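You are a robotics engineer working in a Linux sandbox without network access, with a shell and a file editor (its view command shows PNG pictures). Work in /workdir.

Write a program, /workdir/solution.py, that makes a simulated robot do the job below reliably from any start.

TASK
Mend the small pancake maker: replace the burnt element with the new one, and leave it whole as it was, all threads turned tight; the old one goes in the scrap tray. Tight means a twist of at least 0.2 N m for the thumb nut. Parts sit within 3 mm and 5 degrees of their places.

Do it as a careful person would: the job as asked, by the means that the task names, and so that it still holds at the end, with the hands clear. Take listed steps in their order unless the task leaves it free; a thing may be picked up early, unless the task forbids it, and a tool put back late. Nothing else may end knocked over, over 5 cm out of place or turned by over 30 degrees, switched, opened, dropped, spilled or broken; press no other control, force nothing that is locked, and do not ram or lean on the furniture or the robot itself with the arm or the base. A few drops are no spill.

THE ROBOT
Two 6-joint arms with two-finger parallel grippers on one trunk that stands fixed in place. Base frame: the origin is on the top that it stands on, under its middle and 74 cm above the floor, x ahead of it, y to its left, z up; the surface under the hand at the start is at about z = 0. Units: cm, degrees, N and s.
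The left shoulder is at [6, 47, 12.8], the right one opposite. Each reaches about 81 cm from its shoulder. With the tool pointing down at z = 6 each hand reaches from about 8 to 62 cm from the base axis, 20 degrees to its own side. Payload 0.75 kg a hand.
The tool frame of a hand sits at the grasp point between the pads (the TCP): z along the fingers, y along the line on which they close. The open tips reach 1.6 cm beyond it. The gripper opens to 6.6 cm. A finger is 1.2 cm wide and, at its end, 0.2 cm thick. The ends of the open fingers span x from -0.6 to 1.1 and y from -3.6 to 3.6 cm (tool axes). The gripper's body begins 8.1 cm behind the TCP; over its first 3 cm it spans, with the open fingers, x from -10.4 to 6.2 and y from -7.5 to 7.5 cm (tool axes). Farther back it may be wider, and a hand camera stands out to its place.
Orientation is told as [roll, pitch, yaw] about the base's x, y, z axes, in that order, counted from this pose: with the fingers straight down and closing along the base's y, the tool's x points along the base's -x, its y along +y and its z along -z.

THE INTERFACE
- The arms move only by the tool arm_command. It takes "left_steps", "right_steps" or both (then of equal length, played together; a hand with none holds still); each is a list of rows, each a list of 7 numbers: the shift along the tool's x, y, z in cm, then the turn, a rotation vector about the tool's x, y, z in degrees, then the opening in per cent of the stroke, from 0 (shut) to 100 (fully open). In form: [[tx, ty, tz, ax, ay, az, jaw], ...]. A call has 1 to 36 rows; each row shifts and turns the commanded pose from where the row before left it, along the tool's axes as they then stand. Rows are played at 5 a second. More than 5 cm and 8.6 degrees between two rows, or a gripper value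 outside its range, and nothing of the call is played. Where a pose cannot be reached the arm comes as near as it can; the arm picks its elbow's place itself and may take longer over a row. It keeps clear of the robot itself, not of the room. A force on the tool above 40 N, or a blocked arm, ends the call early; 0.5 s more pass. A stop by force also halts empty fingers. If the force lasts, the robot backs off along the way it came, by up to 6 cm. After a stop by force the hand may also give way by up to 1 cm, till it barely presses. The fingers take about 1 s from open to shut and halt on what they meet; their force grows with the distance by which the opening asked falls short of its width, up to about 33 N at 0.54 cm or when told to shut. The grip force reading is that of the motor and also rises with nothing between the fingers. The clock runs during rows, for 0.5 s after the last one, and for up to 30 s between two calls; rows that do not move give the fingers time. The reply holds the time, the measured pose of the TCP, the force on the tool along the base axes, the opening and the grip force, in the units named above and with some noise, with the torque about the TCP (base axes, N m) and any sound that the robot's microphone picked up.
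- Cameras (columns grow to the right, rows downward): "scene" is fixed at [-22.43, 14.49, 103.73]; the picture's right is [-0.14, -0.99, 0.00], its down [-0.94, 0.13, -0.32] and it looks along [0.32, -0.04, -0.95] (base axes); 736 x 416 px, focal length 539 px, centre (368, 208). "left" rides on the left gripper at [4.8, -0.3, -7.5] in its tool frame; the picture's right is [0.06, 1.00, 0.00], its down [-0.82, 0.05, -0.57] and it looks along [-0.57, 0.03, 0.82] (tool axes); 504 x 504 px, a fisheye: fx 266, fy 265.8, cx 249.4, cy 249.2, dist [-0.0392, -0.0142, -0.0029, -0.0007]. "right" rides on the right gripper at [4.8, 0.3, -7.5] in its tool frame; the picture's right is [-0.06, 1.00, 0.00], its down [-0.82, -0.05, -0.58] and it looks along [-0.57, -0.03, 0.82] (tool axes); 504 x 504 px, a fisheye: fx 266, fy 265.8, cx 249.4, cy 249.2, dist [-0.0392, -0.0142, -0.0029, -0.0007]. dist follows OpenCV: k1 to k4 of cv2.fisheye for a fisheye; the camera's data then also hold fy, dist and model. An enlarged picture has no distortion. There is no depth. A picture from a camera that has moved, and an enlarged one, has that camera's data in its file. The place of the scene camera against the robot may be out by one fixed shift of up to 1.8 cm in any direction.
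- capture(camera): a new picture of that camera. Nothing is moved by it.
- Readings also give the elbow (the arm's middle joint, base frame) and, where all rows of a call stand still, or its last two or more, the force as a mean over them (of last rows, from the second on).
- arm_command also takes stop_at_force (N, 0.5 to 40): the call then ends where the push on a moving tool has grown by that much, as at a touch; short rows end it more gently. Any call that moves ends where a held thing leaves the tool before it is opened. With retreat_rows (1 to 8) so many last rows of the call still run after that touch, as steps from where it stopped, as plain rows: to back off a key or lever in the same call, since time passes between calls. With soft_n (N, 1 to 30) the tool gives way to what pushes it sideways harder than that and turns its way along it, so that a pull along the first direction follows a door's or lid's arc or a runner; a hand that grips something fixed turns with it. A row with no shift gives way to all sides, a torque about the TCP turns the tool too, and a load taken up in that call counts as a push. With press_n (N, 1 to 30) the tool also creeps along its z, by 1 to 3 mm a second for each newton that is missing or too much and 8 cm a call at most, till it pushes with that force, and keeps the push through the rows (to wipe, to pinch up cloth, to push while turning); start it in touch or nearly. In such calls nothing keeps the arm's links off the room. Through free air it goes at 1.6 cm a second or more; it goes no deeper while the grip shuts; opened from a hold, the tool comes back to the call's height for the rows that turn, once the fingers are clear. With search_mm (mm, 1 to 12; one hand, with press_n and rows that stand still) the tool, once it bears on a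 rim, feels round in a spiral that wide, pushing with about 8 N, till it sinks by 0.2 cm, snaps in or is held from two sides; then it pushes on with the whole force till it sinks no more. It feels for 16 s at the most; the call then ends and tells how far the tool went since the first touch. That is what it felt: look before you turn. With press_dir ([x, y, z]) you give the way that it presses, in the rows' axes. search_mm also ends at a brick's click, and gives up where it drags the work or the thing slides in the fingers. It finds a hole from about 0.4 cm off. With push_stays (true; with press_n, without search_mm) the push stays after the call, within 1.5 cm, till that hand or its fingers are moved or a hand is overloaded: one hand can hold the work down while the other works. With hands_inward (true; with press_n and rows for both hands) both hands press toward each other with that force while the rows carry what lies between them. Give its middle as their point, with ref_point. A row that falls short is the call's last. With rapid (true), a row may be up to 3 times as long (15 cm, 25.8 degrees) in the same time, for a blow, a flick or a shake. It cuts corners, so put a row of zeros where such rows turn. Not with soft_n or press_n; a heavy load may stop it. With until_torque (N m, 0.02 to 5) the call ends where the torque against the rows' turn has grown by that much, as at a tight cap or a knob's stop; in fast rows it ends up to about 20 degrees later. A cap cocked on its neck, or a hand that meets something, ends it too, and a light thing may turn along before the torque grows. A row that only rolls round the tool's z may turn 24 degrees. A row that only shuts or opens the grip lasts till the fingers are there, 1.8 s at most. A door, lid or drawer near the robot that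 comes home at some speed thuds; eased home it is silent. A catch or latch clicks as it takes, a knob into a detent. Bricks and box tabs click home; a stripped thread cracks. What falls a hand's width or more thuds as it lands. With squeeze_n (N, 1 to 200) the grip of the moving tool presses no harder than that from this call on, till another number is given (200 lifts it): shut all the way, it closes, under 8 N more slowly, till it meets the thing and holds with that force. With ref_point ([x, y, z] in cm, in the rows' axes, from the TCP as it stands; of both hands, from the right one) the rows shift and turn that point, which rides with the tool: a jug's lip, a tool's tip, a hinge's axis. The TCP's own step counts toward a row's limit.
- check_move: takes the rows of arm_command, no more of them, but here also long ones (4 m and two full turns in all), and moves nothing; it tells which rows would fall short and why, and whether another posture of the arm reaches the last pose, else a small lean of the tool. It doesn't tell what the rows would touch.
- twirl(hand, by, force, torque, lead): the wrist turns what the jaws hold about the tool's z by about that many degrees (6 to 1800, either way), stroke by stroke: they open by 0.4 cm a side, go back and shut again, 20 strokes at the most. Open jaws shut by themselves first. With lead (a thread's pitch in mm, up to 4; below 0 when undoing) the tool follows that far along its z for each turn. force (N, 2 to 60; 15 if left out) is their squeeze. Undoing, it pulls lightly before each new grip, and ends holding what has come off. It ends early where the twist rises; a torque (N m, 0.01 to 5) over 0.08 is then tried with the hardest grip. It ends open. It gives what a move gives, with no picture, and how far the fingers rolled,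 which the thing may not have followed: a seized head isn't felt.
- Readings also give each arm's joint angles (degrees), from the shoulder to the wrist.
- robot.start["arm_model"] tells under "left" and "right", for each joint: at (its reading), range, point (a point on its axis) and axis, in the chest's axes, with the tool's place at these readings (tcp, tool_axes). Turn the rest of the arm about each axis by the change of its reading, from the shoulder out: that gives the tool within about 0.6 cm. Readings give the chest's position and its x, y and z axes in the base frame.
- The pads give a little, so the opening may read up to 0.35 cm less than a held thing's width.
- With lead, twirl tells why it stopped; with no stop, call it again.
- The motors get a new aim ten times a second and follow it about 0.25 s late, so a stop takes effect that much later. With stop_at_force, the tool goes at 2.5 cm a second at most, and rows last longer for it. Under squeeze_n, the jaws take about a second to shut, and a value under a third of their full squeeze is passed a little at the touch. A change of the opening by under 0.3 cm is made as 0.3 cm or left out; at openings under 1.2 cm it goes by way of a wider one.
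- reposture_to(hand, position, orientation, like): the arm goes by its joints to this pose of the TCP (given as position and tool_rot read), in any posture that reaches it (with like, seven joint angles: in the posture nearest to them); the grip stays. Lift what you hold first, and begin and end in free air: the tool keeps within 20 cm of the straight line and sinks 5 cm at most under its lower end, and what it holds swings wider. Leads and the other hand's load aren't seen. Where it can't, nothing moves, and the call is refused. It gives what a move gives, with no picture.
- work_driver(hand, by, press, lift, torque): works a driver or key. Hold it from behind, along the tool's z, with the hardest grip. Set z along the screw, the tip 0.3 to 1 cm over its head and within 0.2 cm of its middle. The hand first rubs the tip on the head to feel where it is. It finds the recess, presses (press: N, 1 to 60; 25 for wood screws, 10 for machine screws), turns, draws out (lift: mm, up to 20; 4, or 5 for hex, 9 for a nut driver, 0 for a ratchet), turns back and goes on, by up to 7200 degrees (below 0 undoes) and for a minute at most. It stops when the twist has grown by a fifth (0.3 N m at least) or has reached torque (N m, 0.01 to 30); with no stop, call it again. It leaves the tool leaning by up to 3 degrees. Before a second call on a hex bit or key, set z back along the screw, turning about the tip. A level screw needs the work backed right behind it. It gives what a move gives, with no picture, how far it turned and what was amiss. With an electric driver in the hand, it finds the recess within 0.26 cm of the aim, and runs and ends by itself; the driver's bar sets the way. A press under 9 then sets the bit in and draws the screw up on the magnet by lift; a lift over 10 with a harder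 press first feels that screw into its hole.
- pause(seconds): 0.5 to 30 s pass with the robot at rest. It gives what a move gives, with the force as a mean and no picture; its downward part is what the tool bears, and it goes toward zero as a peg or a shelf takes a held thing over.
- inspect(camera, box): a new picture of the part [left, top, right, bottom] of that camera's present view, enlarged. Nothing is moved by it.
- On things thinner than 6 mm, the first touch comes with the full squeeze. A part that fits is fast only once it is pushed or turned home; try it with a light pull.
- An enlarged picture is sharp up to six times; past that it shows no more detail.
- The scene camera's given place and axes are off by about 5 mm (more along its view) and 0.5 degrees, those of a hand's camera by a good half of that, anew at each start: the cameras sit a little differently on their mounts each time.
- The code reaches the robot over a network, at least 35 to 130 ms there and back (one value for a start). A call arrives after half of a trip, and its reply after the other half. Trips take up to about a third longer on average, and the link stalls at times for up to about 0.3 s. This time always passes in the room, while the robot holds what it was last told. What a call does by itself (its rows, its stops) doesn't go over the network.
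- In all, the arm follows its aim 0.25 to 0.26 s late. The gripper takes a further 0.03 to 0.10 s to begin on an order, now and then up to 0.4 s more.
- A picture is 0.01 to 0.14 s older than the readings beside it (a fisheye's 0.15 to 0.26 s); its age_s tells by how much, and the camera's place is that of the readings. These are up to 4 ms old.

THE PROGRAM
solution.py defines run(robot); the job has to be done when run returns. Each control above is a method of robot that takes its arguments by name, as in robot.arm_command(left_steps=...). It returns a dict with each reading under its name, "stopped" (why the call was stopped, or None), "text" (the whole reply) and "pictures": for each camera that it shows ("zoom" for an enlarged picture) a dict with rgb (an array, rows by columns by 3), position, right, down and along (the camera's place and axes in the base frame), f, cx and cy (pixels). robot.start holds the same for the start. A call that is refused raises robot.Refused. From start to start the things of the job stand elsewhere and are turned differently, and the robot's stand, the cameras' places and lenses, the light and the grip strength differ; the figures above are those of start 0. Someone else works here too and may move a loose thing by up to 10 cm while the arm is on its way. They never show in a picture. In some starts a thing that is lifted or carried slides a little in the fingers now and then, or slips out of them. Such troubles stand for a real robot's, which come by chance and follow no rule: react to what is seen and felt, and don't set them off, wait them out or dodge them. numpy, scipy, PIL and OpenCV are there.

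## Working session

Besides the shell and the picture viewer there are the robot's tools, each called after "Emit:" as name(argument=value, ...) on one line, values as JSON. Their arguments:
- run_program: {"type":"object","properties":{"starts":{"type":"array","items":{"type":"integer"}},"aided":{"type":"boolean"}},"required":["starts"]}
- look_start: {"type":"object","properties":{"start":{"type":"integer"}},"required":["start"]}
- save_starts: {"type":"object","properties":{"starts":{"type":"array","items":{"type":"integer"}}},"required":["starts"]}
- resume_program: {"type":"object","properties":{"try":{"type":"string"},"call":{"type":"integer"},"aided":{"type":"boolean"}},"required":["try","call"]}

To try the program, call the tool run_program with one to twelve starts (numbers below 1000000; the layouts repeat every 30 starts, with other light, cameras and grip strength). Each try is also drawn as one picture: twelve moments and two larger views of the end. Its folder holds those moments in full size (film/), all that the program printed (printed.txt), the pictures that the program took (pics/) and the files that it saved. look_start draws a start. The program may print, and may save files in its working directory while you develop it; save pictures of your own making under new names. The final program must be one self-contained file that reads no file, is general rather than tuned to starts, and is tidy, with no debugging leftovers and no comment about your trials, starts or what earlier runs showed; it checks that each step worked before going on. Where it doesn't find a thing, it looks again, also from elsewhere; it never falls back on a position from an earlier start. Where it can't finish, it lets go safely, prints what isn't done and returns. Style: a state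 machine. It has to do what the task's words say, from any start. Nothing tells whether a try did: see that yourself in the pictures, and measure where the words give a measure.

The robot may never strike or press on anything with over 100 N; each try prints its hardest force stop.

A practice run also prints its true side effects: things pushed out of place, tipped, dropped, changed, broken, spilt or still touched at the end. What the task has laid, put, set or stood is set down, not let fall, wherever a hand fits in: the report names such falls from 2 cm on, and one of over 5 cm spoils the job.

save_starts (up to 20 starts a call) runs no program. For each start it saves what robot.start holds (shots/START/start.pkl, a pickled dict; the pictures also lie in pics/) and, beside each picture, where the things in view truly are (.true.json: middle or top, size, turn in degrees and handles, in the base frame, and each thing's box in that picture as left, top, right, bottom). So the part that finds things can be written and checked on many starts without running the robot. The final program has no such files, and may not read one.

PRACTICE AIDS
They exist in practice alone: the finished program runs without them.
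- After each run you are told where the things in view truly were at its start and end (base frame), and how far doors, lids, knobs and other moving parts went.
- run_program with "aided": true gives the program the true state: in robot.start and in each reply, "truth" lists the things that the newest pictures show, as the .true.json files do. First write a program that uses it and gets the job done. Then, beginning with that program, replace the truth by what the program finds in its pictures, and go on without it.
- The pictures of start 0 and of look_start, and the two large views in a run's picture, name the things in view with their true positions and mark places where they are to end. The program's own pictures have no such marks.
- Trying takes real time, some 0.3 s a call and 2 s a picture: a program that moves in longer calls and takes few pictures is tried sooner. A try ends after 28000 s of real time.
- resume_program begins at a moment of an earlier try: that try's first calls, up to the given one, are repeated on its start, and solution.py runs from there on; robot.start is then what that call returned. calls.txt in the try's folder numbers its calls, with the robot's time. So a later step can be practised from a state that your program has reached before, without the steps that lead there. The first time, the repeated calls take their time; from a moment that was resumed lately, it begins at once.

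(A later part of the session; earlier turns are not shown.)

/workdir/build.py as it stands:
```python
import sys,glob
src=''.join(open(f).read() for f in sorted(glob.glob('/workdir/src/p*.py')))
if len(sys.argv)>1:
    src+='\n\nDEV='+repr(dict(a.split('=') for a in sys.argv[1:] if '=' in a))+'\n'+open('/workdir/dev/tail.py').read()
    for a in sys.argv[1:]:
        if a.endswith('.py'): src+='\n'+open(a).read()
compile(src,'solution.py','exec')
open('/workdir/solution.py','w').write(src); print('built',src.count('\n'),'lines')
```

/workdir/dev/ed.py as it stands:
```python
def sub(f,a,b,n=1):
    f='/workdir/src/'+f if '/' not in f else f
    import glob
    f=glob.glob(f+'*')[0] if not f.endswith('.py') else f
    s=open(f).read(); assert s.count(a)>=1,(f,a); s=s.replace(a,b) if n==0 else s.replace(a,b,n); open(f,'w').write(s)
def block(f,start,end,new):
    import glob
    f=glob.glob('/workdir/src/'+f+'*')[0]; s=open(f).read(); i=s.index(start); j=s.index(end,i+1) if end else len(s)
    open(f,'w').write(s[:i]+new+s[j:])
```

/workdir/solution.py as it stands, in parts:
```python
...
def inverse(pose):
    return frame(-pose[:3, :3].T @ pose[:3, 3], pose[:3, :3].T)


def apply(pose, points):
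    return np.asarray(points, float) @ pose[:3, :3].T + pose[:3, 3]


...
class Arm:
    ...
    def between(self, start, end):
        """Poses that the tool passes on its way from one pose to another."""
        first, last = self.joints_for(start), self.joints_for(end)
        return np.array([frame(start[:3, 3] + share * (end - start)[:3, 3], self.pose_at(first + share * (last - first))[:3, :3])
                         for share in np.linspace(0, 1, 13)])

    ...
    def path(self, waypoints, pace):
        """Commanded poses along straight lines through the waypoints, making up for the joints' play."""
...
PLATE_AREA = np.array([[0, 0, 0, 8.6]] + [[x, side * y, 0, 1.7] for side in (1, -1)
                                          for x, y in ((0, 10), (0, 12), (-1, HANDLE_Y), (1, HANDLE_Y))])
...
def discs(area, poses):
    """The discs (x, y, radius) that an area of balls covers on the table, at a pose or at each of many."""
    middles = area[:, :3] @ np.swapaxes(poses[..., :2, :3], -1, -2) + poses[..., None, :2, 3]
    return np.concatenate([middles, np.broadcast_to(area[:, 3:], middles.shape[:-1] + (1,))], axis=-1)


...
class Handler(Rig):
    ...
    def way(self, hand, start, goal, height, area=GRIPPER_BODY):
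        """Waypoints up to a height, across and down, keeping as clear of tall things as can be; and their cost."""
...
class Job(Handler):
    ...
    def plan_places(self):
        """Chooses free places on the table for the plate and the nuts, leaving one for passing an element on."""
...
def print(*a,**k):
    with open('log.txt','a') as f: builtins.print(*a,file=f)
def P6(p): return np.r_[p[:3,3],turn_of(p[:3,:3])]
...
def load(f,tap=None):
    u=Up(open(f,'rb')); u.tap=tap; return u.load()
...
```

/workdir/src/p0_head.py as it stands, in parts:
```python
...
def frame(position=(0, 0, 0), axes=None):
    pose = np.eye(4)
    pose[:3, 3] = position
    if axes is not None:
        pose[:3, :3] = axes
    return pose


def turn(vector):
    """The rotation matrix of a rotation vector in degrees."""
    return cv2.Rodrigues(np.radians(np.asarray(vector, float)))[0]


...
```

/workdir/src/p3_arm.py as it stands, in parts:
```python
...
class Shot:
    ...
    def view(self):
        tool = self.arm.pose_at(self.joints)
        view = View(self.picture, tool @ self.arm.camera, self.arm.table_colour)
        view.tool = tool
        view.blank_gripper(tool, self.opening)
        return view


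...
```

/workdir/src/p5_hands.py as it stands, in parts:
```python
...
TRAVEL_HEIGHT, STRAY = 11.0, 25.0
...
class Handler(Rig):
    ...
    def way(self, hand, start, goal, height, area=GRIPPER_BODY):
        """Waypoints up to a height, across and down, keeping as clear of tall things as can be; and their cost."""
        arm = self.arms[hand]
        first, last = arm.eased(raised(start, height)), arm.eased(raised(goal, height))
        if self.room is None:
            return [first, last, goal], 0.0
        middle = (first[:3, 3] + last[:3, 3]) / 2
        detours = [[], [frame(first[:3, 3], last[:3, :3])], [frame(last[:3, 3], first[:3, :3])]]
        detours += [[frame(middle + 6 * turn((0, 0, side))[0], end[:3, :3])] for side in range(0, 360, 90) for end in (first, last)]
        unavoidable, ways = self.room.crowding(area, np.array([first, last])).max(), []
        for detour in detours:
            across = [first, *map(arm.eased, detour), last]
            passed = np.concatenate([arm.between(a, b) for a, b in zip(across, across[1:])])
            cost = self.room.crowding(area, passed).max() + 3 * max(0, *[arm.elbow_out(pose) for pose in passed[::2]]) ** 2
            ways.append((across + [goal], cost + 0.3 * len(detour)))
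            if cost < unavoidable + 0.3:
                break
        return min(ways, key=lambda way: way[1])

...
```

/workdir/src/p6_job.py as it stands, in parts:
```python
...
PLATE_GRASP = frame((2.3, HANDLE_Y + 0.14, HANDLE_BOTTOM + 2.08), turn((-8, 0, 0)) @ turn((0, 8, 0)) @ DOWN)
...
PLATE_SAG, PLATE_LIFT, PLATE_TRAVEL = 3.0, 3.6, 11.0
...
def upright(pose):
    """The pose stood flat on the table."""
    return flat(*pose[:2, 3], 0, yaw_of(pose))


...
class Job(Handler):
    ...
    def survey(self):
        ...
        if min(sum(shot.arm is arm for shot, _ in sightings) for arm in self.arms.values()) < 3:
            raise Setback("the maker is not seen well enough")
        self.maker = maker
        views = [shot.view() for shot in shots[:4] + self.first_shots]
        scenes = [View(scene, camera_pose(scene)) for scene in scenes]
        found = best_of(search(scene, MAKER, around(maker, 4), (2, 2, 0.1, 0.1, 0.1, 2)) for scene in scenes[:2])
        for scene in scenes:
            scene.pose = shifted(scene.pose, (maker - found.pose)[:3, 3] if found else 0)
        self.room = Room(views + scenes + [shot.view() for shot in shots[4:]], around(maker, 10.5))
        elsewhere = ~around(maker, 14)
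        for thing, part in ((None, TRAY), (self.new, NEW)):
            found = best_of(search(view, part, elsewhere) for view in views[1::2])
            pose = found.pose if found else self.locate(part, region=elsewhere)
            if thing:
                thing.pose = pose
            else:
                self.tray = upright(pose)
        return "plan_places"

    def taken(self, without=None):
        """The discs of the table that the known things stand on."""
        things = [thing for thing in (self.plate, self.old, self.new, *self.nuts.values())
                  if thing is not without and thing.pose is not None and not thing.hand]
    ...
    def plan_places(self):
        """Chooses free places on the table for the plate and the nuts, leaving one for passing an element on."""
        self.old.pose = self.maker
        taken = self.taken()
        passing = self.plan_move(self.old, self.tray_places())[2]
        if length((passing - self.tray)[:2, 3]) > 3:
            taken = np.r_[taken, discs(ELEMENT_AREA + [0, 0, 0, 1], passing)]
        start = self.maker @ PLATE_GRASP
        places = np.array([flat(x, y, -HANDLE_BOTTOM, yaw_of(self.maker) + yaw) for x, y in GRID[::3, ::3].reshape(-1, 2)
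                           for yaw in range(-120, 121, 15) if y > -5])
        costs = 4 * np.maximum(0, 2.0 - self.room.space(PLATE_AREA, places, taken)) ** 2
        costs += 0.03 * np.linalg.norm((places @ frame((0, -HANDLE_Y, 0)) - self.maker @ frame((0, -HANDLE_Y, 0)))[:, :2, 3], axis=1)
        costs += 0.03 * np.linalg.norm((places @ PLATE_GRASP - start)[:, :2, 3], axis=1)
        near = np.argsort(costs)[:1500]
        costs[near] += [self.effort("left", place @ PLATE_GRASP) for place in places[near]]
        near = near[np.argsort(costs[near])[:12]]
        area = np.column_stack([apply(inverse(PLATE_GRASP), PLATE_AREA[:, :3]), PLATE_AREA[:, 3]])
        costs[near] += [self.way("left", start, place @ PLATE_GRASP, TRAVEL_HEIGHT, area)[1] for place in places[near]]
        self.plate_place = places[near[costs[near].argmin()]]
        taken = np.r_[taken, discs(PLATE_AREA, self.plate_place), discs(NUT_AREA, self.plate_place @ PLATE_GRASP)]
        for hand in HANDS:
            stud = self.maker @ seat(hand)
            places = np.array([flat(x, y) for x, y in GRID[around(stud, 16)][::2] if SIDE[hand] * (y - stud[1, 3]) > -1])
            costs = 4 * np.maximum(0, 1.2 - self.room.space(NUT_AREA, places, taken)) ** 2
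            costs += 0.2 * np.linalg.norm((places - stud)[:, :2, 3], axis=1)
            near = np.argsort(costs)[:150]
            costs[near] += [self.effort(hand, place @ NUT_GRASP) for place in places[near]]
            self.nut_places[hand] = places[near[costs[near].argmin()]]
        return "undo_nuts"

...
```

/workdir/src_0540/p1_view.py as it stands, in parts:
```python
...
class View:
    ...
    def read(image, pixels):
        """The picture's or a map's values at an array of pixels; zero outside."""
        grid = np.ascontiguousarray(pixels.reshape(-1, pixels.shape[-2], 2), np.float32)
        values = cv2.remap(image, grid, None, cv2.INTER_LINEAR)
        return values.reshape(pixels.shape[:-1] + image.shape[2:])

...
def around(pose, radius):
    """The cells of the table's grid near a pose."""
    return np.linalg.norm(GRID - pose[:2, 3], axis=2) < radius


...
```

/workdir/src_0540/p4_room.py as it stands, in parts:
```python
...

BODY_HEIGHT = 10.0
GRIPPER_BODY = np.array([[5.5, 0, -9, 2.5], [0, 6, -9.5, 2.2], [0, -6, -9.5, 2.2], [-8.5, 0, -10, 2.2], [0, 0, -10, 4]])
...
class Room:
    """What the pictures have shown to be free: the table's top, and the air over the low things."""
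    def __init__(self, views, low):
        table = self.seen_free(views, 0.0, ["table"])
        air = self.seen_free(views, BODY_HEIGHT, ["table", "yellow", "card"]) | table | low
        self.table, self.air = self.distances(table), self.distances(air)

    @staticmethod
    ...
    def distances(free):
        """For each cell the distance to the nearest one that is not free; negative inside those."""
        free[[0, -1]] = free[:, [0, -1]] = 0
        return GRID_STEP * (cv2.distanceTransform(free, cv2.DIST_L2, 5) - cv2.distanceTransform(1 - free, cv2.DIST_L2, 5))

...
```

```bash
cd /workdir; cat > /tmp/pl.py <<'EOF'
import sys,glob,time; sys.path.insert(0,'/workdir')
import os; os.chdir('/tmp')
import solution as S, numpy as np
S.print=print
class T: n=0;t=0;truth={}
S.TAP=T()
for f in sorted(glob.glob('/workdir/runs/048_*/ck_*plan_places.pkl')):
    job,state=S.load(f); t=time.time(); print(f[-35:], S.P6(job.maker)); os.chdir('/tmp'); job.plan_places(); os.rename('/tmp/map.png','/tmp/map_%s.png'%f.split('start')[1][:3])
import cv2
cv2.imwrite('/tmp/a.png',np.vstack([cv2.imread('/tmp/map_%d.png'%k) for k in (101,102)]))
EOF
python3 /tmp/pl.py 2>&1 | tail -20
```

```text
048_start100/ck_016_plan_places.pkl [27.14 11.03  0.    0.    0.    0.26]
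== plan_places at call 0 t 0 real 0
plan left [ -0.6    0.     4.96 -17.25  -0.   179.17] [12.65  0.   -1.36  0.   22.    0.  ]
plate place [ 12.5   24.    -3.3    0.     0.   -44.74] [array([30.5, 30.5]), array([34. , -3.5])]
048_start101/ck_016_plan_places.pkl [17.22 10.68  0.    0.    0.   -1.07]
== plan_places at call 0 t 0 real 3
plan left [ -0.6    0.     4.96 -17.25  -0.   179.17] [27.65  0.   -1.36  0.   22.    0.  ]
plate place [ -2.5   21.    -3.3    0.     0.   -61.07] [array([23., 22.]), array([11.5, -0.5])]
048_start102/ck_016_plan_places.pkl [31.18  5.55  0.    0.    0.   -0.25]
== plan_places at call 0 t 0 real 7
plan right [ -0.18   0.     5.08   0.   -22.     0.  ] [ 42.42 -22.05  -0.96 -34.24   0.17 176.15]
plate place [ 17.    19.5   -3.3    0.     0.   -60.25] [array([35., 30.]), array([25.5, -5.5])]
048_start104/ck_016_plan_places.pkl [26.76 10.86  0.    0.    0.   -0.83]
== plan_places at call 0 t 0 real 9
plan left [  0.09   0.     5.09   0.   -11.     0.  ] [10.65  0.   -1.36  0.   22.    0.  ]
plate place [ 12.5   24.    -3.3    0.     0.   -45.83] [array([30., 30.]), array([32.5, -1. ])]
```

```bash
cd /workdir; cat > /tmp/pl2.py <<'EOF'
import sys,glob,time; sys.path.insert(0,'/workdir')
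import os; os.chdir('/tmp')
import solution as S, numpy as np, cv2
S.print=lambda *a:0
class T: n=0;t=0;truth={}
S.TAP=T(); ims=[]
for f in sys.argv[1:]:
    job,state=S.load(f); t=time.time(); job.plan_places(); im=cv2.imread('/tmp/map.png'); W=im.shape[1]//2
    im=np.ascontiguousarray(im[::-1,::-1]); 
    area=np.column_stack([S.apply(S.inverse(S.PLATE_GRASP),S.PLATE_AREA[:,:3]),S.PLATE_AREA[:,3]])
    w,c=job.way('left',job.maker@S.PLATE_GRASP,job.plate_place@S.PLATE_GRASP,11,area); print(f[-32:],S.P6(job.plate_place),'cost',c,len(w),round(time.time()-t,1))
    arm=job.arms['left']
    for a,b in zip(w[:-2],w[1:-1]):
        for p in arm.between(a,b)[::2]:
            for x,y,r in S.discs(area,p): cv2.circle(im,(int((y+60)*6),int((x+25)*6)),int(r*6),(0,0,255),1)
    for x,y,r in S.discs(S.PLATE_AREA,job.plate_place): cv2.circle(im,(W+int((y+60)*6),int((x+25)*6)),int(r*6),(0,0,255),1)
    ims.append(im[::-1,::-1])
cv2.imwrite('/tmp/a.png',cv2.resize(np.vstack(ims),None,fx=.75,fy=.75,interpolation=cv2.INTER_AREA))
EOF
python3 /tmp/pl2.py /workdir/runs/048_start10[01]/ck_*plan_places.pkl
```

```text
_start100/ck_016_plan_places.pkl [ 12.5   24.    -3.3    0.     0.   -44.74] cost 7.290000000000001 3 3.0
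_start101/ck_016_plan_places.pkl [ -2.5   21.    -3.3    0.     0.   -61.07] cost 6.5500000596046455 4 4.0
```

View /tmp/a.png

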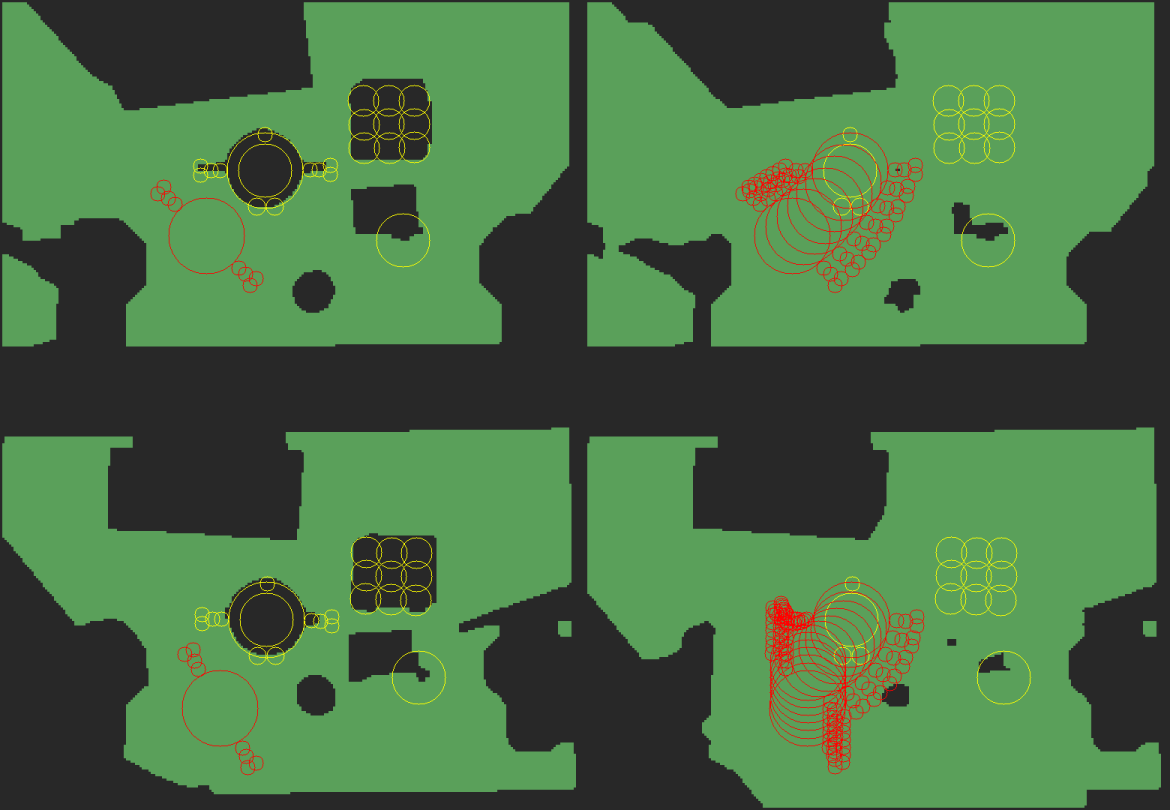

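```bash
cd /workdir; cat > /tmp/e.py <<'EOF'
import sys,re,glob; sys.path.insert(0,'/workdir/dev')
from ed import *
sub('p6','''        self.room = Room(views + scenes + [shot.view() for shot in shots[4:]], around(maker, 10.5))
''','')
sub('p6','''                self.tray = upright(pose)
''','''                self.tray = upright(pose)
        low = around(maker, 10.5) | around(self.new.pose, 7.5)
        for side in (1, -1):
            low |= around(maker @ frame((0, 12.5 * side, 0)), 5.0)
        self.room = Room(views + scenes + [shot.view() for shot in shots[4:]], low)
''')
sub('p4','''        self.table, self.air = self.distances(table), self.distances(air)
''','''        self.table, self.air = (self.distances(free & ~around(np.eye(4), TRUNK_RADIUS)) for free in (table, air))
''')
sub('p4','BODY_HEIGHT = 10.0','BODY_HEIGHT, TRUNK_RADIUS = 10.0, 4.0')
sub('p6','near = near[np.argsort(costs[near])[:12]]','near = near[np.argsort(costs[near])[:24]]')
sub('p6','costs[near] += [self.way("left", start, place @ PLATE_GRASP, TRAVEL_HEIGHT, area)[1]','costs[near] += [2 * self.way("left", start, place @ PLATE_GRASP, PLATE_TRAVEL, area)[1]')
EOF
python3 /tmp/e.py; python3 build.py rec=5 real=1300
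python3 - <<'EOF'
s=open('/tmp/pl2.py').read()
s=s.replace("t=time.time(); job.plan","t=time.time(); m=job.maker; low=S.around(job.new.pose,7.5)|S.around(m@S.frame((0,12.5,0)),5)|S.around(m@S.frame((0,-12.5,0)),5); job.room.air=S.Room.distances((((job.room.air>0)|low)&~S.around(np.eye(4),4)).astype(np.uint8)); job.plan")
open('/tmp/pl2.py','w').write(s)
EOF
python3 /tmp/pl2.py /workdir/runs/048_start10[12]/ck_*plan_places.pkl
```

```text
built 1826 lines
_start101/ck_016_plan_places.pkl [ -1.    22.5   -3.3    0.     0.   -61.07] cost 7.590000000000001 4 5.9
_start102/ck_016_plan_places.pkl [ 17.    19.5   -3.3    0.     0.   -60.25] cost 0.0 3 2.9
```

View /tmp/a.png

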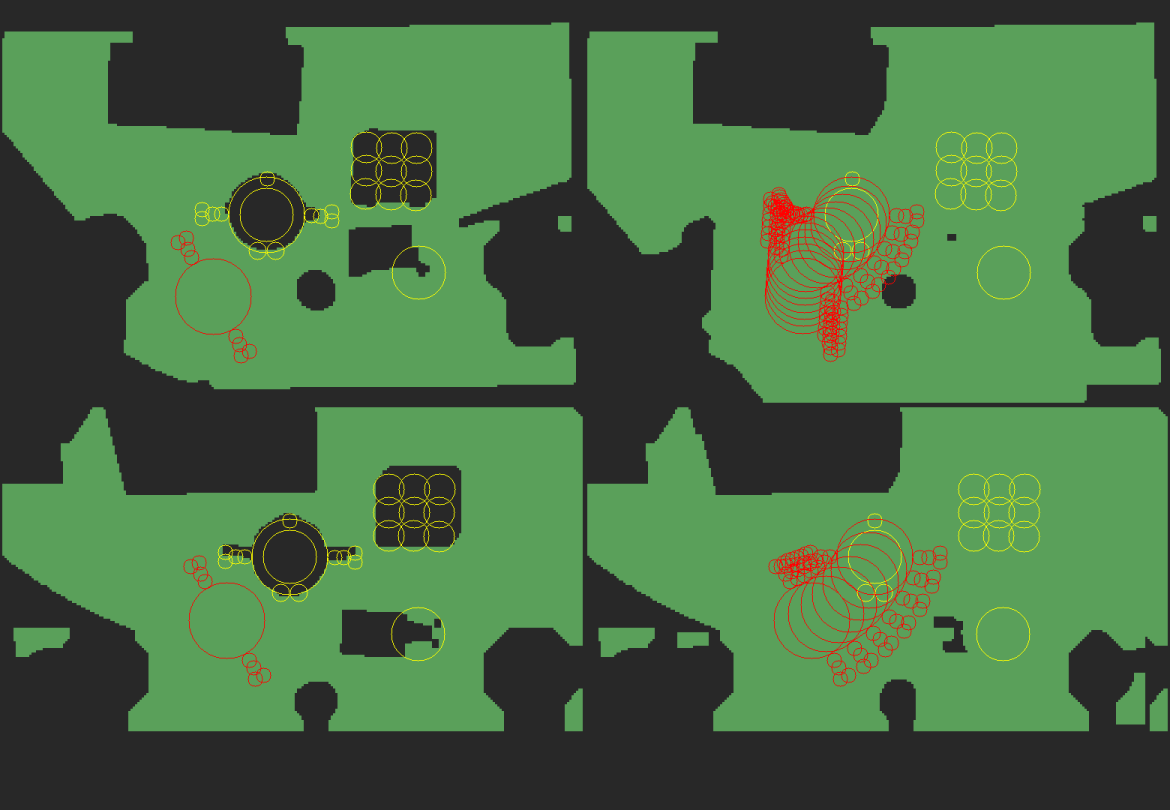

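```bash
cd /workdir; cat > /tmp/e.py <<'EOF'
import sys,re,glob; sys.path.insert(0,'/workdir/dev')
from ed import *
sub('p5','''        detours += [[frame(middle + 6 * turn((0, 0, side))[0], end[:3, :3])] for side in range(0, 360, 90) for end in (first, last)]
''','''        detours += [[frame(place + 6 * turn((0, 0, side))[0], end[:3, :3])] for side in range(0, 360, 90)
                    for place, end in ((middle, first), (middle, last), (first[:3, 3], last), (last[:3, 3], first))]
''')
EOF
python3 /tmp/e.py; python3 build.py rec=5 real=1500; python3 /tmp/pl2.py /workdir/runs/048_start101/ck_*plan_places.pkl
```

```text
built 1827 lines
_start101/ck_016_plan_places.pkl [ -4.    15.    -3.3    0.     0.   -46.07] cost 1.74 4 6.3
```

Emit:
run_program(starts=[101,102,123,127,128,145,140,120], aided=true)

```text
start 101: the program ran to its end; ended at 266 s after 152 calls; force stops 0; side effects: none; picture: runs/049_start101/film.png
truly, at the start (base frame, cm): well plate middle [17.0, 11.0, 4.2], turned -90.0 degrees; new element middle [4.9, -22.9, 1.3], turned -23.0 degrees; thumb nut middle [17.0, 21.4, 6.0], turned -90.0 degrees; thumb nut middle [17.0, 0.6, 6.0], turned -90.0 degrees; scrap tray top [27.0, -16.5, 0.4], turned -90.0 degrees; leaflet middle [44.9, 24.8, 13.3], turned -92.0 degrees; scrap tray middle [27.0, -16.5, 1.8], turned -90.0 degrees; small pancake maker middle [16.8, 11.0, 2.9], turned -90.0 degrees; card insert middle [9.5, -14.5, 1.4], turned -85.0 degrees
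truly, at the end (base frame, cm): well plate middle [-4.2, 14.9, 0.9], turned -134.0 degrees; new element middle [4.9, -22.9, 1.3], turned -23.0 degrees; thumb nut middle [22.4, 22.5, 1.1], turned -21.0 degrees; thumb nut middle [12.0, -0.1, 1.1], turned -25.0 degrees; burnt element middle [26.7, -16.4, 1.9], turned -90.0 degrees; scrap tray top [27.0, -16.5, 0.4], turned -90.0 degrees; card insert middle [9.5, -14.5, 1.4], turned -85.0 degrees; small pancake maker middle [16.4, 11.1, 2.9], turned -90.0 degrees; scrap tray middle [27.0, -16.5, 1.8], turned -90.0 degrees; leaflet middle [44.9, 24.8, 13.3], turned -92.0 degrees
END 152

start 102: the program ran to its end; ended at 450 s after 248 calls; force stops 0; side effects: none; picture: runs/049_start102/film.png
truly, at the start (base frame, cm): well plate middle [32.0, 6.0, 4.2], turned -90.0 degrees; new element middle [15.2, -21.9, 1.5], turned 172.0 degrees; thumb nut middle [32.0, 16.4, 6.0], turned -90.0 degrees; thumb nut middle [32.0, -4.4, 6.0], turned -90.0 degrees; scrap tray top [42.0, -21.5, 0.4], turned -90.0 degrees; card insert middle [14.8, -12.8, 1.4], turned -94.0 degrees; small pancake maker middle [31.8, 6.0, 2.9], turned -90.0 degrees; scrap tray middle [42.0, -21.5, 1.8], turned -90.0 degrees; leaflet middle [55.2, 21.1, 13.3], turned -89.0 degrees
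truly, at the end (base frame, cm): well plate middle [31.8, 6.0, 4.2], turned -91.0 degrees; thumb nut middle [31.9, 16.3, 6.0], turned -13.0 degrees; thumb nut middle [31.5, -4.5, 6.0], turned -6.0 degrees; burnt element middle [42.5, -21.5, 1.9], turned 90.0 degrees; scrap tray top [42.0, -21.5, 0.4], turned -90.0 degrees; card insert middle [14.8, -12.8, 1.4], turned -94.0 degrees; scrap tray middle [42.0, -21.5, 1.8], turned -90.0 degrees; small pancake maker middle [31.5, 5.9, 2.9], turned -91.0 degrees; leaflet middle [55.2, 21.1, 13.3], turned -89.0 degrees
END 248

start 123: the program ran to its end; ended at 426 s after 245 calls; force stops 0; side effects: none; picture: runs/049_start123/film.png
truly, at the start (base frame, cm): well plate middle [32.0, -4.0, 4.2], turned -90.0 degrees; new element middle [11.1, -28.5, 1.5], turned 171.0 degrees; thumb nut middle [32.0, 6.4, 6.0], turned -90.0 degrees; thumb nut middle [32.0, -14.4, 6.0], turned -90.0 degrees; scrap tray top [42.0, -31.5, 0.4], turned -90.0 degrees; small pancake maker middle [31.8, -4.0, 2.9], turned -90.0 degrees; scrap tray middle [42.0, -31.5, 1.8], turned -90.0 degrees; card insert middle [13.1, -19.1, 1.4], turned -61.0 degrees; leaflet middle [58.5, 12.5, 13.3], turned -100.0 degrees
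truly, at the end (base frame, cm): well plate middle [31.5, -4.1, 4.2], turned -88.0 degrees; thumb nut middle [31.3, 6.3, 6.0], turned -6.0 degrees; thumb nut middle [31.9, -14.5, 6.0], turned -8.0 degrees; burnt element middle [42.0, -31.6, 1.9], turned -90.0 degrees; scrap tray top [42.0, -31.5, 0.4], turned -90.0 degrees; card insert middle [13.1, -19.1, 1.4], turned -61.0 degrees; scrap tray middle [42.0, -31.5, 1.8], turned -90.0 degrees; small pancake maker middle [31.4, -4.1, 2.9], turned -88.0 degrees; leaflet middle [58.5, 12.5, 13.3], turned -100.0 degrees
END 245

start 127: the program ran to its end; ended at 366 s after 216 calls; force stops 6, the hardest at 54 N; side effects: none; picture: runs/049_start127/film.png
truly, at the start (base frame, cm): well plate middle [17.0, 6.0, 4.2], turned -90.0 degrees; new element middle [4.4, -23.1, 2.1], turned -105.0 degrees; thumb nut middle [17.0, 16.4, 6.0], turned -90.0 degrees; thumb nut middle [17.0, -4.4, 6.0], turned -90.0 degrees; scrap tray top [27.0, -21.5, 0.4], turned -90.0 degrees; leaflet middle [42.9, 18.4, 13.3], turned -103.0 degrees; scrap tray middle [27.0, -21.5, 1.8], turned -90.0 degrees; small pancake maker middle [16.8, 6.0, 2.9], turned -90.0 degrees; card insert middle [4.6, -23.2, 1.4], turned -105.0 degrees
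truly, at the end (base frame, cm): well plate middle [16.9, 5.9, 4.2], turned -89.0 degrees; thumb nut middle [11.5, 16.3, 1.1], turned -19.0 degrees; thumb nut middle [11.5, -5.1, 1.1], turned -25.0 degrees; burnt element middle [27.5, -21.8, 1.9], turned 90.0 degrees; scrap tray top [27.0, -21.5, 0.4], turned -90.0 degrees; small pancake maker middle [16.6, 6.0, 2.9], turned -89.0 degrees; card insert middle [4.6, -23.2, 1.4], turned -105.0 degrees; scrap tray middle [27.0, -21.5, 1.8], turned -90.0 degrees; leaflet middle [42.9, 18.4, 13.3], turned -103.0 degrees
END 216

start 128: the program ran to its end; ended at 454 s after 255 calls; force stops 0; side effects: none; picture: runs/049_start128/film.png
truly, at the start (base frame, cm): well plate middle [27.0, 1.0, 4.2], turned -90.0 degrees; new element middle [16.5, -25.7, 2.1], turned -91.0 degrees; thumb nut middle [27.0, 11.4, 6.0], turned -90.0 degrees; thumb nut middle [27.0, -9.4, 6.0], turned -90.0 degrees; scrap tray top [37.0, -26.5, 0.4], turned -90.0 degrees; small pancake maker middle [26.8, 1.0, 2.9], turned -90.0 degrees; leaflet middle [52.1, 16.7, 13.3], turned -102.0 degrees; scrap tray middle [37.0, -26.5, 1.8], turned -90.0 degrees; card insert middle [16.8, -25.8, 1.4], turned -91.0 degrees
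truly, at the end (base frame, cm): well plate middle [26.6, 0.9, 4.2], turned -91.0 degrees; thumb nut middle [26.7, 11.4, 6.0], turned -14.0 degrees; thumb nut middle [26.4, -9.4, 6.0], turned -10.0 degrees; burnt element middle [37.0, -26.8, 1.9], turned -60.0 degrees; scrap tray top [37.0, -26.5, 0.4], turned -90.0 degrees; card insert middle [16.8, -25.6, 1.4], turned -91.0 degrees; scrap tray middle [37.0, -26.5, 1.8], turned -90.0 degrees; small pancake maker middle [26.3, 1.0, 2.9], turned -91.0 degrees; leaflet middle [52.1, 16.7, 13.3], turned -102.0 degrees
END 255

start 145: the program ran to its end; ended at 531 s after 313 calls; force stops 0; side effects: none; picture: runs/049_start145/film.png
truly, at the start (base frame, cm): well plate middle [22.0, 6.0, 4.2], turned -90.0 degrees; new element middle [2.8, -15.2, 2.1], turned -98.0 degrees; thumb nut middle [22.0, 16.4, 6.0], turned -90.0 degrees; thumb nut middle [22.0, -4.4, 6.0], turned -90.0 degrees; scrap tray top [32.0, -21.5, 0.4], turned -90.0 degrees; leaflet middle [46.5, 10.8, 13.3], turned -88.0 degrees; scrap tray middle [32.0, -21.5, 1.8], turned -90.0 degrees; small pancake maker middle [21.8, 6.0, 2.9], turned -90.0 degrees; card insert middle [3.0, -15.2, 1.4], turned -98.0 degrees
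truly, at the end (base frame, cm): well plate middle [22.7, 5.1, 4.2], turned -82.0 degrees; thumb nut middle [21.1, 15.5, 6.0], turned 0.0 degrees; thumb nut middle [24.2, -5.1, 6.0], turned -42.0 degrees; burnt element middle [31.5, -21.6, 1.9], turned -90.0 degrees; scrap tray top [32.0, -21.5, 0.4], turned -90.0 degrees; scrap tray middle [32.0, -21.5, 1.8], turned -90.0 degrees; card insert middle [3.0, -15.3, 1.4], turned -98.0 degrees; small pancake maker middle [22.5, 5.2, 2.9], turned -81.0 degrees; leaflet middle [46.5, 10.8, 13.3], turned -88.0 degrees
END 313

start 140: the program ran to its end; ended at 576 s after 337 calls; force stops 0; side effects: none; picture: runs/049_start140/film.png
truly, at the start (base frame, cm): well plate middle [17.0, 11.0, 4.2], turned -90.0 degrees; new element middle [6.2, -18.4, 1.9], turned 20.0 degrees; thumb nut middle [17.0, 21.4, 6.0], turned -90.0 degrees; thumb nut middle [17.0, 0.6, 6.0], turned -90.0 degrees; scrap tray top [27.0, -16.5, 0.4], turned -90.0 degrees; leaflet middle [38.3, 23.3, 13.3], turned -92.0 degrees; scrap tray middle [27.0, -16.5, 1.8], turned -90.0 degrees; small pancake maker middle [16.8, 11.0, 2.9], turned -90.0 degrees; card insert middle [7.5, -16.4, 1.4], turned -97.0 degrees
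truly, at the end (base frame, cm): well plate middle [16.9, 11.1, 4.2], turned -91.0 degrees; thumb nut middle [18.1, 43.4, 1.2], turned 147.0 degrees; thumb nut middle [22.5, -0.7, 1.1], turned -24.0 degrees; burnt element middle [26.6, -16.9, 1.9], turned -90.0 degrees; scrap tray top [26.9, -16.5, 0.4], turned -90.0 degrees; scrap tray middle [26.9, -16.5, 1.8], turned -90.0 degrees; card insert middle [7.7, -17.1, 1.4], turned -95.0 degrees; small pancake maker middle [16.6, 11.2, 2.9], turned -91.0 degrees; leaflet middle [38.7, 27.0, 13.3], turned -90.0 degrees
END 337

start 120: the program ran to its end; ended at 461 s after 253 calls; force stops 0; side effects: none; picture: runs/049_start120/film.png
truly, at the start (base frame, cm): well plate middle [27.0, 11.0, 4.2], turned -90.0 degrees; new element middle [0.6, -13.9, 1.5], turned -58.0 degrees; thumb nut middle [27.0, 21.4, 6.0], turned -90.0 degrees; thumb nut middle [27.0, 0.6, 6.0], turned -90.0 degrees; scrap tray top [37.0, -16.5, 0.4], turned -90.0 degrees; small pancake maker middle [26.8, 11.0, 2.9], turned -90.0 degrees; leaflet middle [51.4, 27.4, 13.3], turned -91.0 degrees; card insert middle [20.0, -16.0, 1.4], turned -90.0 degrees; scrap tray middle [37.0, -16.5, 1.8], turned -90.0 degrees
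truly, at the end (base frame, cm): well plate middle [26.6, 10.9, 4.2], turned -90.0 degrees; thumb nut middle [26.7, 21.4, 6.0], turned -14.0 degrees; thumb nut middle [26.6, 0.6, 6.0], turned -13.0 degrees; burnt element middle [36.4, -17.0, 1.9], turned -89.0 degrees; scrap tray top [37.0, -16.5, 0.4], turned -90.0 degrees; card insert middle [20.0, -16.0, 1.4], turned -90.0 degrees; small pancake maker middle [26.5, 11.0, 2.9], turned -90.0 degrees; scrap tray middle [37.0, -16.5, 1.8], turned -90.0 degrees; leaflet middle [51.4, 27.4, 13.3], turned -91.0 degrees
END 253
```

```bash
cd /workdir; cat > sumr.sh <<'EOF'
#!/bin/bash
for d in /workdir/runs/$1*/; do echo "# $(basename $d) $(tail -1 $d/log.txt)"; grep -E "^[a-z_]+: |^twist|^pressed put|mended|Not done|Traceback|REFUSED|GUARD|search_mm|^down.*False" $d/log.txt | cut -c1-${2:-130}; done
EOF
chmod +x sumr.sh; ./sumr.sh 049
```

```text
# 049_start101 END call 152 t 265.9 real 331
fit_new: a move was stopped: stopped in row 8 (right hand): the arm was blocked (upper arm on something outside); the commanded po
fit_new: a move was stopped: stopped in row 8 (right hand): the arm was blocked (upper arm on something outside); the commanded po
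fit_new: a move was stopped: stopped in row 8 (right hand): the arm was blocked (upper arm on something outside); the commanded po
fit_new: a move was stopped: stopped in row 8 (right hand): the arm was blocked (upper arm on something outside); the commanded po
fit_new: a move was stopped: stopped in row 8 (right hand): the arm was blocked (upper arm on something outside); the commanded po
fit_new: a move was stopped: stopped in row 8 (right hand): the arm was blocked (upper arm on something outside); the commanded po
# 049_start102 END call 248 t 449.6 real 536
down (1.0, 0.6) False [-0.02  0.07  1.18  0.33 -0.19  0.06] [0.2 0.9 6.4]
plug_in: the pins do not go into the socket
down (1.0, 0.6) False [ 0.11  0.04  1.18  0.18 -0.41 -0.23] [-0.1  1.7 10.7]
   [140 263.6] arm_command 2 {'press_n': 8, 'search_mm': 3, 'press_dir': [-0.17082410504066434, -0.006198892239912725, 0.985282040
down (0.3,) False [ 0.34 -0.09  0.67  0.29 -0.5  -0.19] [-1.7 -6.9  1. ]
pressed put_plate_on heard: snap [array([ 0.1, -0.6, -2.1]), array([ 0.5,  0.7, -0.4])]
twist left 108 0.47 {'left'}
twist right 100 0.39 {'right', 'left'}
The pancake maker is mended.
# 049_start120 END call 253 t 460.7 real 550
pressed put_plate_on heard: snap [array([ 0.2, -1.4, -2.1]), array([ 0.4,  1.2, -0.1])]
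twist left 109 0.48 {'left'}
twist right 108 0.38 {'right', 'left'}
The pancake maker is mended.
# 049_start123 END call 245 t 425.6 real 524
pressed put_plate_on heard: snap [array([-1. , -0.2,  0.2]), array([-0.2,  0.2, -2.6])]
down (1.5, 1.2, 0.8) False [ 0.01 -0.15  1.46 -0.47 -0.37 -0.25] [ 1.2 -1.1 -1.8]
down (1.5, 1.2, 0.8) False [-0.15 -0.12  1.86 -0.34 -0.34 -0.36] [-2.5  3.4 -3.2]
twist left 93 0.36 {'left'}
twist right 93 0.4 {'left', 'right'}
The pancake maker is mended.
# 049_start127 END call 216 t 365.4 real 442
down (1.0, 0.6) False [-0.03  0.26  1.16  0.62  0.01 -0.14] [-1.2 -2.6  1.5]
   [124 247.7] arm_command 2 {'press_n': 8, 'search_mm': 3, 'press_dir': [-0.001176232361490565, -0.0032190564870934924, 0.9999941
pressed put_plate_on heard: snap [array([ 0.6, -0.5, -2.1]), array([1.5, 1.7, 0.1])]
set_nuts_on: a move was stopped: stopped in row 5 (left hand): the force on the tool passed its limit at 54 N (the readings are fr
set_nuts_on: a move was stopped: stopped in row 5 (left hand): the force on the tool passed its limit at 50 N (the readings are fr
set_nuts_on: a move was stopped: stopped in row 4 (left hand): the force on the tool passed its limit at 44 N (the readings are fr
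set_nuts_on: a move was stopped: stopped in row 4 (left hand): the force on the tool passed its limit at 46 N (the readings are fr
set_nuts_on: a move was stopped: stopped in row 5 (left hand): the force on the tool passed its limit at 46 N (the readings are fr
set_nuts_on: a move was stopped: stopped in row 5 (left hand): the force on the tool passed its limit at 44 N (the readings are fr
# 049_start128 END call 255 t 454.2 real 561
pressed put_plate_on heard: snap [array([-0.5, -0.2, -0.5]), array([ 0.9,  0.4, -1.6])]
twist left 104 0.47 {'left'}
twist right 99 0.43 {'left', 'right'}
The pancake maker is mended.
# 049_start140 END call 337 t 575.6 real 672
down (1.0, 0.6) False [ 0.1   0.05  1.13 -0.09 -0.16  0.01] [-0.9  7.  19.2]
plug_in: the pins do not go into the socket
down (1.0, 0.6) False [-0.11 -0.01  1.1  -0.29  0.03 -0.01] [-2.8  4.6 20. ]
   [175 332.4] arm_command 2 {'press_n': 8, 'search_mm': 3, 'press_dir': [0.004208770933638826, -0.008267703494743883, 0.999956964
down (0.3,) False [ 0.21 -0.4   0.74 -1.   -0.08  0.58] [ 1.1 -0.6 -4. ]
pressed put_plate_on heard: snap [array([ 0.5, -0.4, -2.8]), array([ 0.2, -1. , -0.6])]
put_plate_on: a move was stopped: stopped in row 13 (left hand): the held thing left the tool; the commanded pose is now the measu
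put_plate_on: a move was stopped: stopped in row 7 (left hand): the held thing left the tool; the commanded pose is now the measur
set_nuts_on: a thumb nut is not to be seen
set_nuts_on: a thumb nut is not to be seen
set_nuts_on: a thumb nut is not where it was
# 049_start145 END call 313 t 531.2 real 653
scrap_old: the scrap tray is not to be seen
down (1.0, 0.6) False [ 0.09  0.24  1.36  0.7  -0.2   0.39] [-2.7 -7.3 -2. ]
   [137 245.7] arm_command 2 {'press_n': 8, 'search_mm': 3, 'press_dir': [-0.02899688907064843, -0.0057627869816860595, 0.99956288
pressed put_plate_on heard: snap [array([ 0.8, -0.7, -0.9]), array([ 1.2,  2.1, -0.6])]
put_plate_on: a move was stopped: stopped in row 12 (left hand): the held thing left the tool; the commanded pose is now the measu
put_plate_on: the plate is not where it was
set_nuts_on: a nut does not go onto its stud
twist left 130 0.39 {'left'}
twist right 80 0.42 {'left', 'right'}
The pancake maker is mended.
```

```bash
cd /workdir; F='TRUE (scrap|burnt|new)'; echo "#101"; sed -n '/== fit_new/,$p' runs/049_start101/log.txt | grep -v TRUE | cut -c1-260 | head -12; echo "#127"; grep "plate place" runs/049_start127/log.txt; sed -n '/== set_nuts_on/,$p' runs/049_start127/log.txt | grep -vE "$F" | cut -c1-200 | head -8; for s in 140 145; do echo "#$s"; grep "plate place" runs/049_start$s/log.txt; sed -n '/== put_plate_on/,/== set_nuts/p' runs/049_start$s/log.txt | grep -vE "$F" | cut -c1-170 | head -42; done
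```

```text
#101
== fit_new at call 118 t 217 real 287
plan right [0.35 0.   5.05 0.   0.   0.  ] [ 30.35  -0.    -1.36 -34.35   0.   176.69]
   (120) fit NEW: [  5.18 -22.02  -1.47  11.39 -18.15  64.89] mid [  4.65 -23.15   1.91] share 0.86 n 202
   [121 224.9] arm_command 8 {} r:[3.69, -23.4, 6.06] F[-0.8, -0.1, -0.4] M[-0.09, -0.05, -0.03] o5.62 stopped in row 8 (right hand): the arm was blocked (upper arm on something outside); the c 
fit_new: a move was stopped: stopped in row 8 (right hand): the arm was blocked (upper arm on something outside); the commanded pose is now the measured one
== recover at call 121 t 225 real 294
== fit_new at call 124 t 228 real 297
plan right [0.35 0.   5.05 0.   0.   0.  ] [ 30.35  -0.    -1.36 -34.35   0.   176.69]
   (126) fit NEW: [  5.21 -22.04  -1.48  11.18 -18.37  64.79] mid [  4.66 -23.17   1.9 ] share 0.88 n 212
   [127 233.0] arm_command 8 {} r:[3.66, -23.8, 5.71] F[-0.1, 0.1, -0.6] M[0.04, 0.07, 0.04] o5.62 stopped in row 8 (right hand): the arm was blocked (upper arm on something outside); the c 
fit_new: a move was stopped: stopped in row 8 (right hand): the arm was blocked (upper arm on something outside); the commanded pose is now the measured one
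== recover at call 127 t 233 real 301
#127
plate place [  3.5   25.5   -3.3    0.     0.   -74.92] [array([10.5, 16. ]), array([11. , -5.5])]
== set_nuts_on at call 169 t 313 real 378
   (171) fit NUT: [10.75 16.21  0.09  1.13 -0.13 -0.  ] mid [10.75 16.19  1.49] share 0.97 n 62
   (172) fit NUT: [10.91 -5.38  0.08  0.61  0.07 -0.  ] mid [10.91 -5.39  1.48] share 0.91 n 58
   [175 320.8] arm_command 7 {} l:[10.81, 15.7, 3.82] F[-1.5, 7.4, 7.8] M[-0.5, -0.15, 0.02] o3.89 r:[11.16, -4.94, 3.75] F[-0.8, -4.0, 2.2] M[0.25, -0.1, -0.02] o4.0 stopped in row 5 (left hand): the
set_nuts_on: a move was stopped: stopped in row 5 (left hand): the force on the tool passed its limit at 54 N (the readings are from after the stop); the commanded pose is now the measured one
== recover at call 175 t 321 real 387
      TRUE well plate [16.8, 5.9, 4.2] yaw -89.0 tilt 0 
      TRUE thumb nut [11.5, 16.3, 1.1] yaw -19.0 tilt 0 
#140
plate place [ -2.5   18.    -3.3    0.     0.   -59.35] [array([18.5, 31. ]), array([23. , -0.5])]
== put_plate_on at call 188 t 350 real 439
   (190) fit PLATE: [ -2.83  18.28  -3.13  -0.43   0.19 -61.2 ] mid [-2.81 18.3   1.35] share 0.93 n 128
   (190) fit PLATE: [ -2.79  18.27  -3.22  -0.07  -0.   -61.05] mid [-2.79 18.27  1.26] share 0.92 n 128
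   (196) fit PLATE: [ -2.94  18.23  -3.22  -0.07   0.09 -61.35] mid [-2.93 18.23  1.26] share 0.98 n 87
      TRUE well plate [-2.3, 19.0, 3.8] yaw -152.0 tilt 4 
      TRUE small pancake maker [16.6, 11.2, 2.9] yaw -91.0 tilt 0 
   (200) fit PLATE_HELD: [ -2.22  18.55  -0.39  -2.39  -3.7  -61.56] mid [11.26 23.92  3.9 ] share 0.97 n 87
   (202) fit PLATE_HELD: [ -1.99  18.6    3.48   0.13  -0.33 -60.62] mid [11.51 23.92  7.75] share 0.99 n 89
   [204 375.5] arm_command 19 {} l:[20.69, 25.43, 11.01] F[-0.6, 0.1, 0.3] M[-0.04, -0.08, -0.01] o0.0 r:[18.48, -8.78, 14.03] F[-0.4, -1.2, -0.2] M[0.08, 0.0, 0.05] o6.6
put_plate_on: a move was stopped: stopped in row 13 (left hand): the held thing left the tool; the commanded pose is now the measured one
== recover at call 204 t 376 real 468
      TRUE well plate [5.3, 23.2, 2.1] yaw -131.0 tilt 15 
      TRUE thumb nut [18.1, 43.4, 1.2] yaw 147.0 tilt 90 
      TRUE thumb nut [22.5, -0.7, 1.1] yaw -24.0 tilt 0 
      TRUE small pancake maker [16.6, 11.2, 2.9] yaw -91.0 tilt 0 
   (210) search PLATE: none
   (212) search PLATE: [  5.19  22.71  -2.38  -5.22  -4.06 -39.66] mid [ 5.03 23.19  2.08] share 0.70 n 194
== put_plate_on at call 212 t 387 real 480
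   (214) fit PLATE: [  5.26  22.7   -1.67  -6.26  -5.49 -40.53] mid [ 5.03 23.29  2.77] share 0.90 n 121
   (222) fit PLATE: [  5.02  22.67  -1.63  -6.32  -5.33 -39.97] mid [ 4.8  23.26  2.8 ] share 0.35 n 30 BAD
   (222) fit PLATE: [  4.87  22.75  -2.22  -6.56  -5.14 -38.63] mid [ 4.66 23.35  2.22] share 0.85 n 84
   [223 402.9] arm_command 7 {} l:[16.29, 32.66, 3.68] F[0.2, -0.9, -1.6] M[-0.02, -0.13, -0.02] o0.0 stopped in row 7 (left hand): the held thing left the tool; the comm
put_plate_on: a move was stopped: stopped in row 7 (left hand): the held thing left the tool; the commanded pose is now the measured one
== recover at call 223 t 403 real 493
      TRUE well plate [4.2, 23.0, 0.9] yaw -131.0 tilt 0 
      TRUE thumb nut [18.1, 43.4, 1.2] yaw 147.0 tilt 90 
      TRUE thumb nut [22.5, -0.7, 1.1] yaw -24.0 tilt 0 
      TRUE small pancake maker [16.6, 11.2, 2.9] yaw -91.0 tilt 0 
   (228) search PLATE: [  3.98  22.79  -3.26   0.32   0.54 139.8 ] mid [ 4.01 22.81  1.22] share 0.97 n 303
== put_plate_on at call 228 t 410 real 500
   (230) fit PLATE: [  4.13  22.84  -3.2   -0.43  -0.29 -40.23] mid [ 4.12 22.88  1.28] share 0.99 n 137
   (230) fit PLATE: [  4.13  22.88  -3.25  -0.03  -0.01 -40.19] mid [ 4.13 22.88  1.23] share 0.98 n 139
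   (235) fit PLATE: [  4.07  22.99  -3.21  -0.08   0.08 -39.62] mid [ 4.07 23.    1.27] share 0.97 n 86
      TRUE well plate [3.9, 23.4, 4.2] yaw -131.0 tilt 6 
      TRUE small pancake maker [16.6, 11.2, 2.9] yaw -91.0 tilt 0 
   (239) fit PLATE_HELD: [  4.14  23.07  -0.09  -1.89  -4.18 -40.71] mid [14.81 32.91  4.18] share 1.00 n 90
   (241) fit PLATE_HELD: [  3.94  23.38   3.67  -0.67  -0.79 -40.55] mid [14.78 33.09  7.82] share 0.99 n 89
   (245) fit BASE: [16.79 11.29 -0.04  0.52 -0.31 -0.16] mid [16.76 11.25  4.44] share 0.93 n 125
   (245) fit BASE: [16.95 11.25 -0.02 -0.04  0.07 -0.79] mid [16.96 11.25  4.46] share 0.92 n 57
   (245) fit PLATE_HELD: [18.79 11.59  3.48  0.23 -2.2   0.36] mid [20.54 25.98  7.81] share 0.96 n 195
holes [1.44 0.33 3.55 1.86 0.34 3.45]
   (248) fit PLATE_HELD: [17.12 11.26  2.29 -0.11 -0.98 -0.75] mid [19.24 25.64  6.49] share 0.95 n 223
#145
plate place [  8.   19.5  -3.3   0.    0.  -60.5] [array([26. , 29.5]), array([16.5, -5.5])]
== put_plate_on at call 152 t 269 real 343
   (154) fit PLATE: [  8.47  19.1   -3.24  -0.33  -0.52 -59.95] mid [ 8.45 19.14  1.24] share 0.95 n 143
   (154) fit PLATE: [  8.45  19.14  -3.25  -0.04  -0.   -59.94] mid [ 8.45 19.14  1.23] share 0.95 n 144
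   (159) fit PLATE: [  8.51  19.25  -3.21   0.05   0.04 -59.98] mid [ 8.51 19.25  1.27] share 0.85 n 75
      TRUE well plate [8.0, 19.7, 4.2] yaw -150.0 tilt 4 
      TRUE small pancake maker [21.5, 6.0, 2.9] yaw -90.0 tilt 0 
   (163) fit PLATE_HELD: [  8.65  19.22  -0.18  -2.    -3.04 -60.57] mid [22.06 24.78  4.09] share 0.99 n 89
   (165) fit PLATE_HELD: [  8.59  19.54   3.53   0.62   0.63 -60.18] mid [22.1  24.91  7.76] share 1.01 n 91
   [167 291.9] arm_command 16 {} l:[26.13, 20.92, 10.86] F[0.3, 0.0, 0.2] M[-0.01, 0.03, 0.0] o0.0 r:[22.63, -9.09, 13.31] F[-0.5, -0.5, -0.5] M[0.09, -0.02, -0.03] o5.51
put_plate_on: a move was stopped: stopped in row 12 (left hand): the held thing left the tool; the commanded pose is now the measured one
== recover at call 167 t 292 real 368
      TRUE well plate [13.1, 14.1, 4.0] yaw -128.0 tilt 22 
      TRUE thumb nut [25.2, 29.6, 1.1] yaw 23.0 tilt 0 
      TRUE thumb nut [16.2, -5.2, 1.1] yaw -25.0 tilt 0 
      TRUE small pancake maker [21.5, 6.0, 2.9] yaw -90.0 tilt 0 
   (173) search PLATE: none
   (175) search PLATE: none
   (178) search PLATE: none
   (181) search PLATE: none
   (184) search PLATE: [ 13.16  13.71  -3.11  -6.28  -3.32 -45.07] mid [13.11 14.25  1.34] share 0.65 n 119
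== put_plate_on at call 184 t 322 real 403
   (187) fit PLATE: [ 13.7   12.74  -3.51  -8.36  -1.81 -40.19] mid [13.79 13.39  0.92] share 0.25 n 41 BAD
   (187) fit PLATE: [ 13.56  13.41  -0.98  -6.98  -3.61 -37.62] mid [13.48 14.01  3.46] share 0.74 n 87
   (187) search PLATE: none
put_plate_on: the plate is not where it was
== recover at call 187 t 328 real 410
      TRUE well plate [13.1, 14.2, 4.0] yaw -128.0 tilt 22 
      TRUE thumb nut [25.2, 29.6, 1.1] yaw 23.0 tilt 0 
      TRUE thumb nut [16.2, -5.2, 1.1] yaw -25.0 tilt 0 
      TRUE small pancake maker [21.5, 6.0, 2.9] yaw -90.0 tilt 0 
== put_plate_on at call 190 t 331 real 414
   (192) fit PLATE: [ 13.55  13.29  -0.56  -9.01  -3.91 -37.31] mid [13.49 14.03  3.85] share 0.77 n 106
   (197) fit PLATE: [ 13.36  13.4   -0.56  -8.96  -3.87 -37.81] mid [13.3  14.14  3.86] share 0.82 n 72
      TRUE well plate [13.1, 14.5, 7.9] yaw -128.0 tilt 23 
      TRUE small pancake maker [21.5, 6.0, 2.9] yaw -90.0 tilt 0 
   (201) fit PLATE_HELD: [ 13.88  13.12   3.12 -12.42  -9.57 -36.57] mid [23.82 24.29  5.47] share 0.87 n 79
   (203) fit PLATE_HELD: [ 14.34  13.65   3.21  -0.96  -6.24 -33.32] mid [23.49 24.78  7.82] share 0.96 n 91
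   (205) fit PLATE_HELD: [ 14.36  13.54   3.53  -0.46  -2.73 -32.58] mid [23.61 24.68  7.9 ] share 0.92 n 106
   (209) fit BASE: [22.18  5.81 -0.08  0.47 -0.33 -0.46] mid [22.15  5.78  4.4 ] share 0.95 n 132
   (209) fit BASE: [22.02  5.78 -0.04 -0.43 -0.12 -0.39] mid [22.01  5.82  4.44] share 0.93 n 63
   (209) fit PLATE_HELD: [24.6   5.93  3.46  0.4  -4.48  0.73] mid [26.08 20.32  7.89] share 0.85 n 217
holes [2.04 0.07 3.63 2.45 0.07 3.34]
```

```bash
cd /workdir; python3 - <<'EOF'
import cv2,numpy as np
ims=[cv2.imread(f'/workdir/runs/049_start{s}/film.png') for s in (101,127,140)]
a=np.hstack([ims[0][610:990,:640],ims[1][610:990,:640]])
cv2.imwrite('/tmp/a.png',np.vstack([a,ims[2][200:600]]))
EOF
```

```text
(no output)
```

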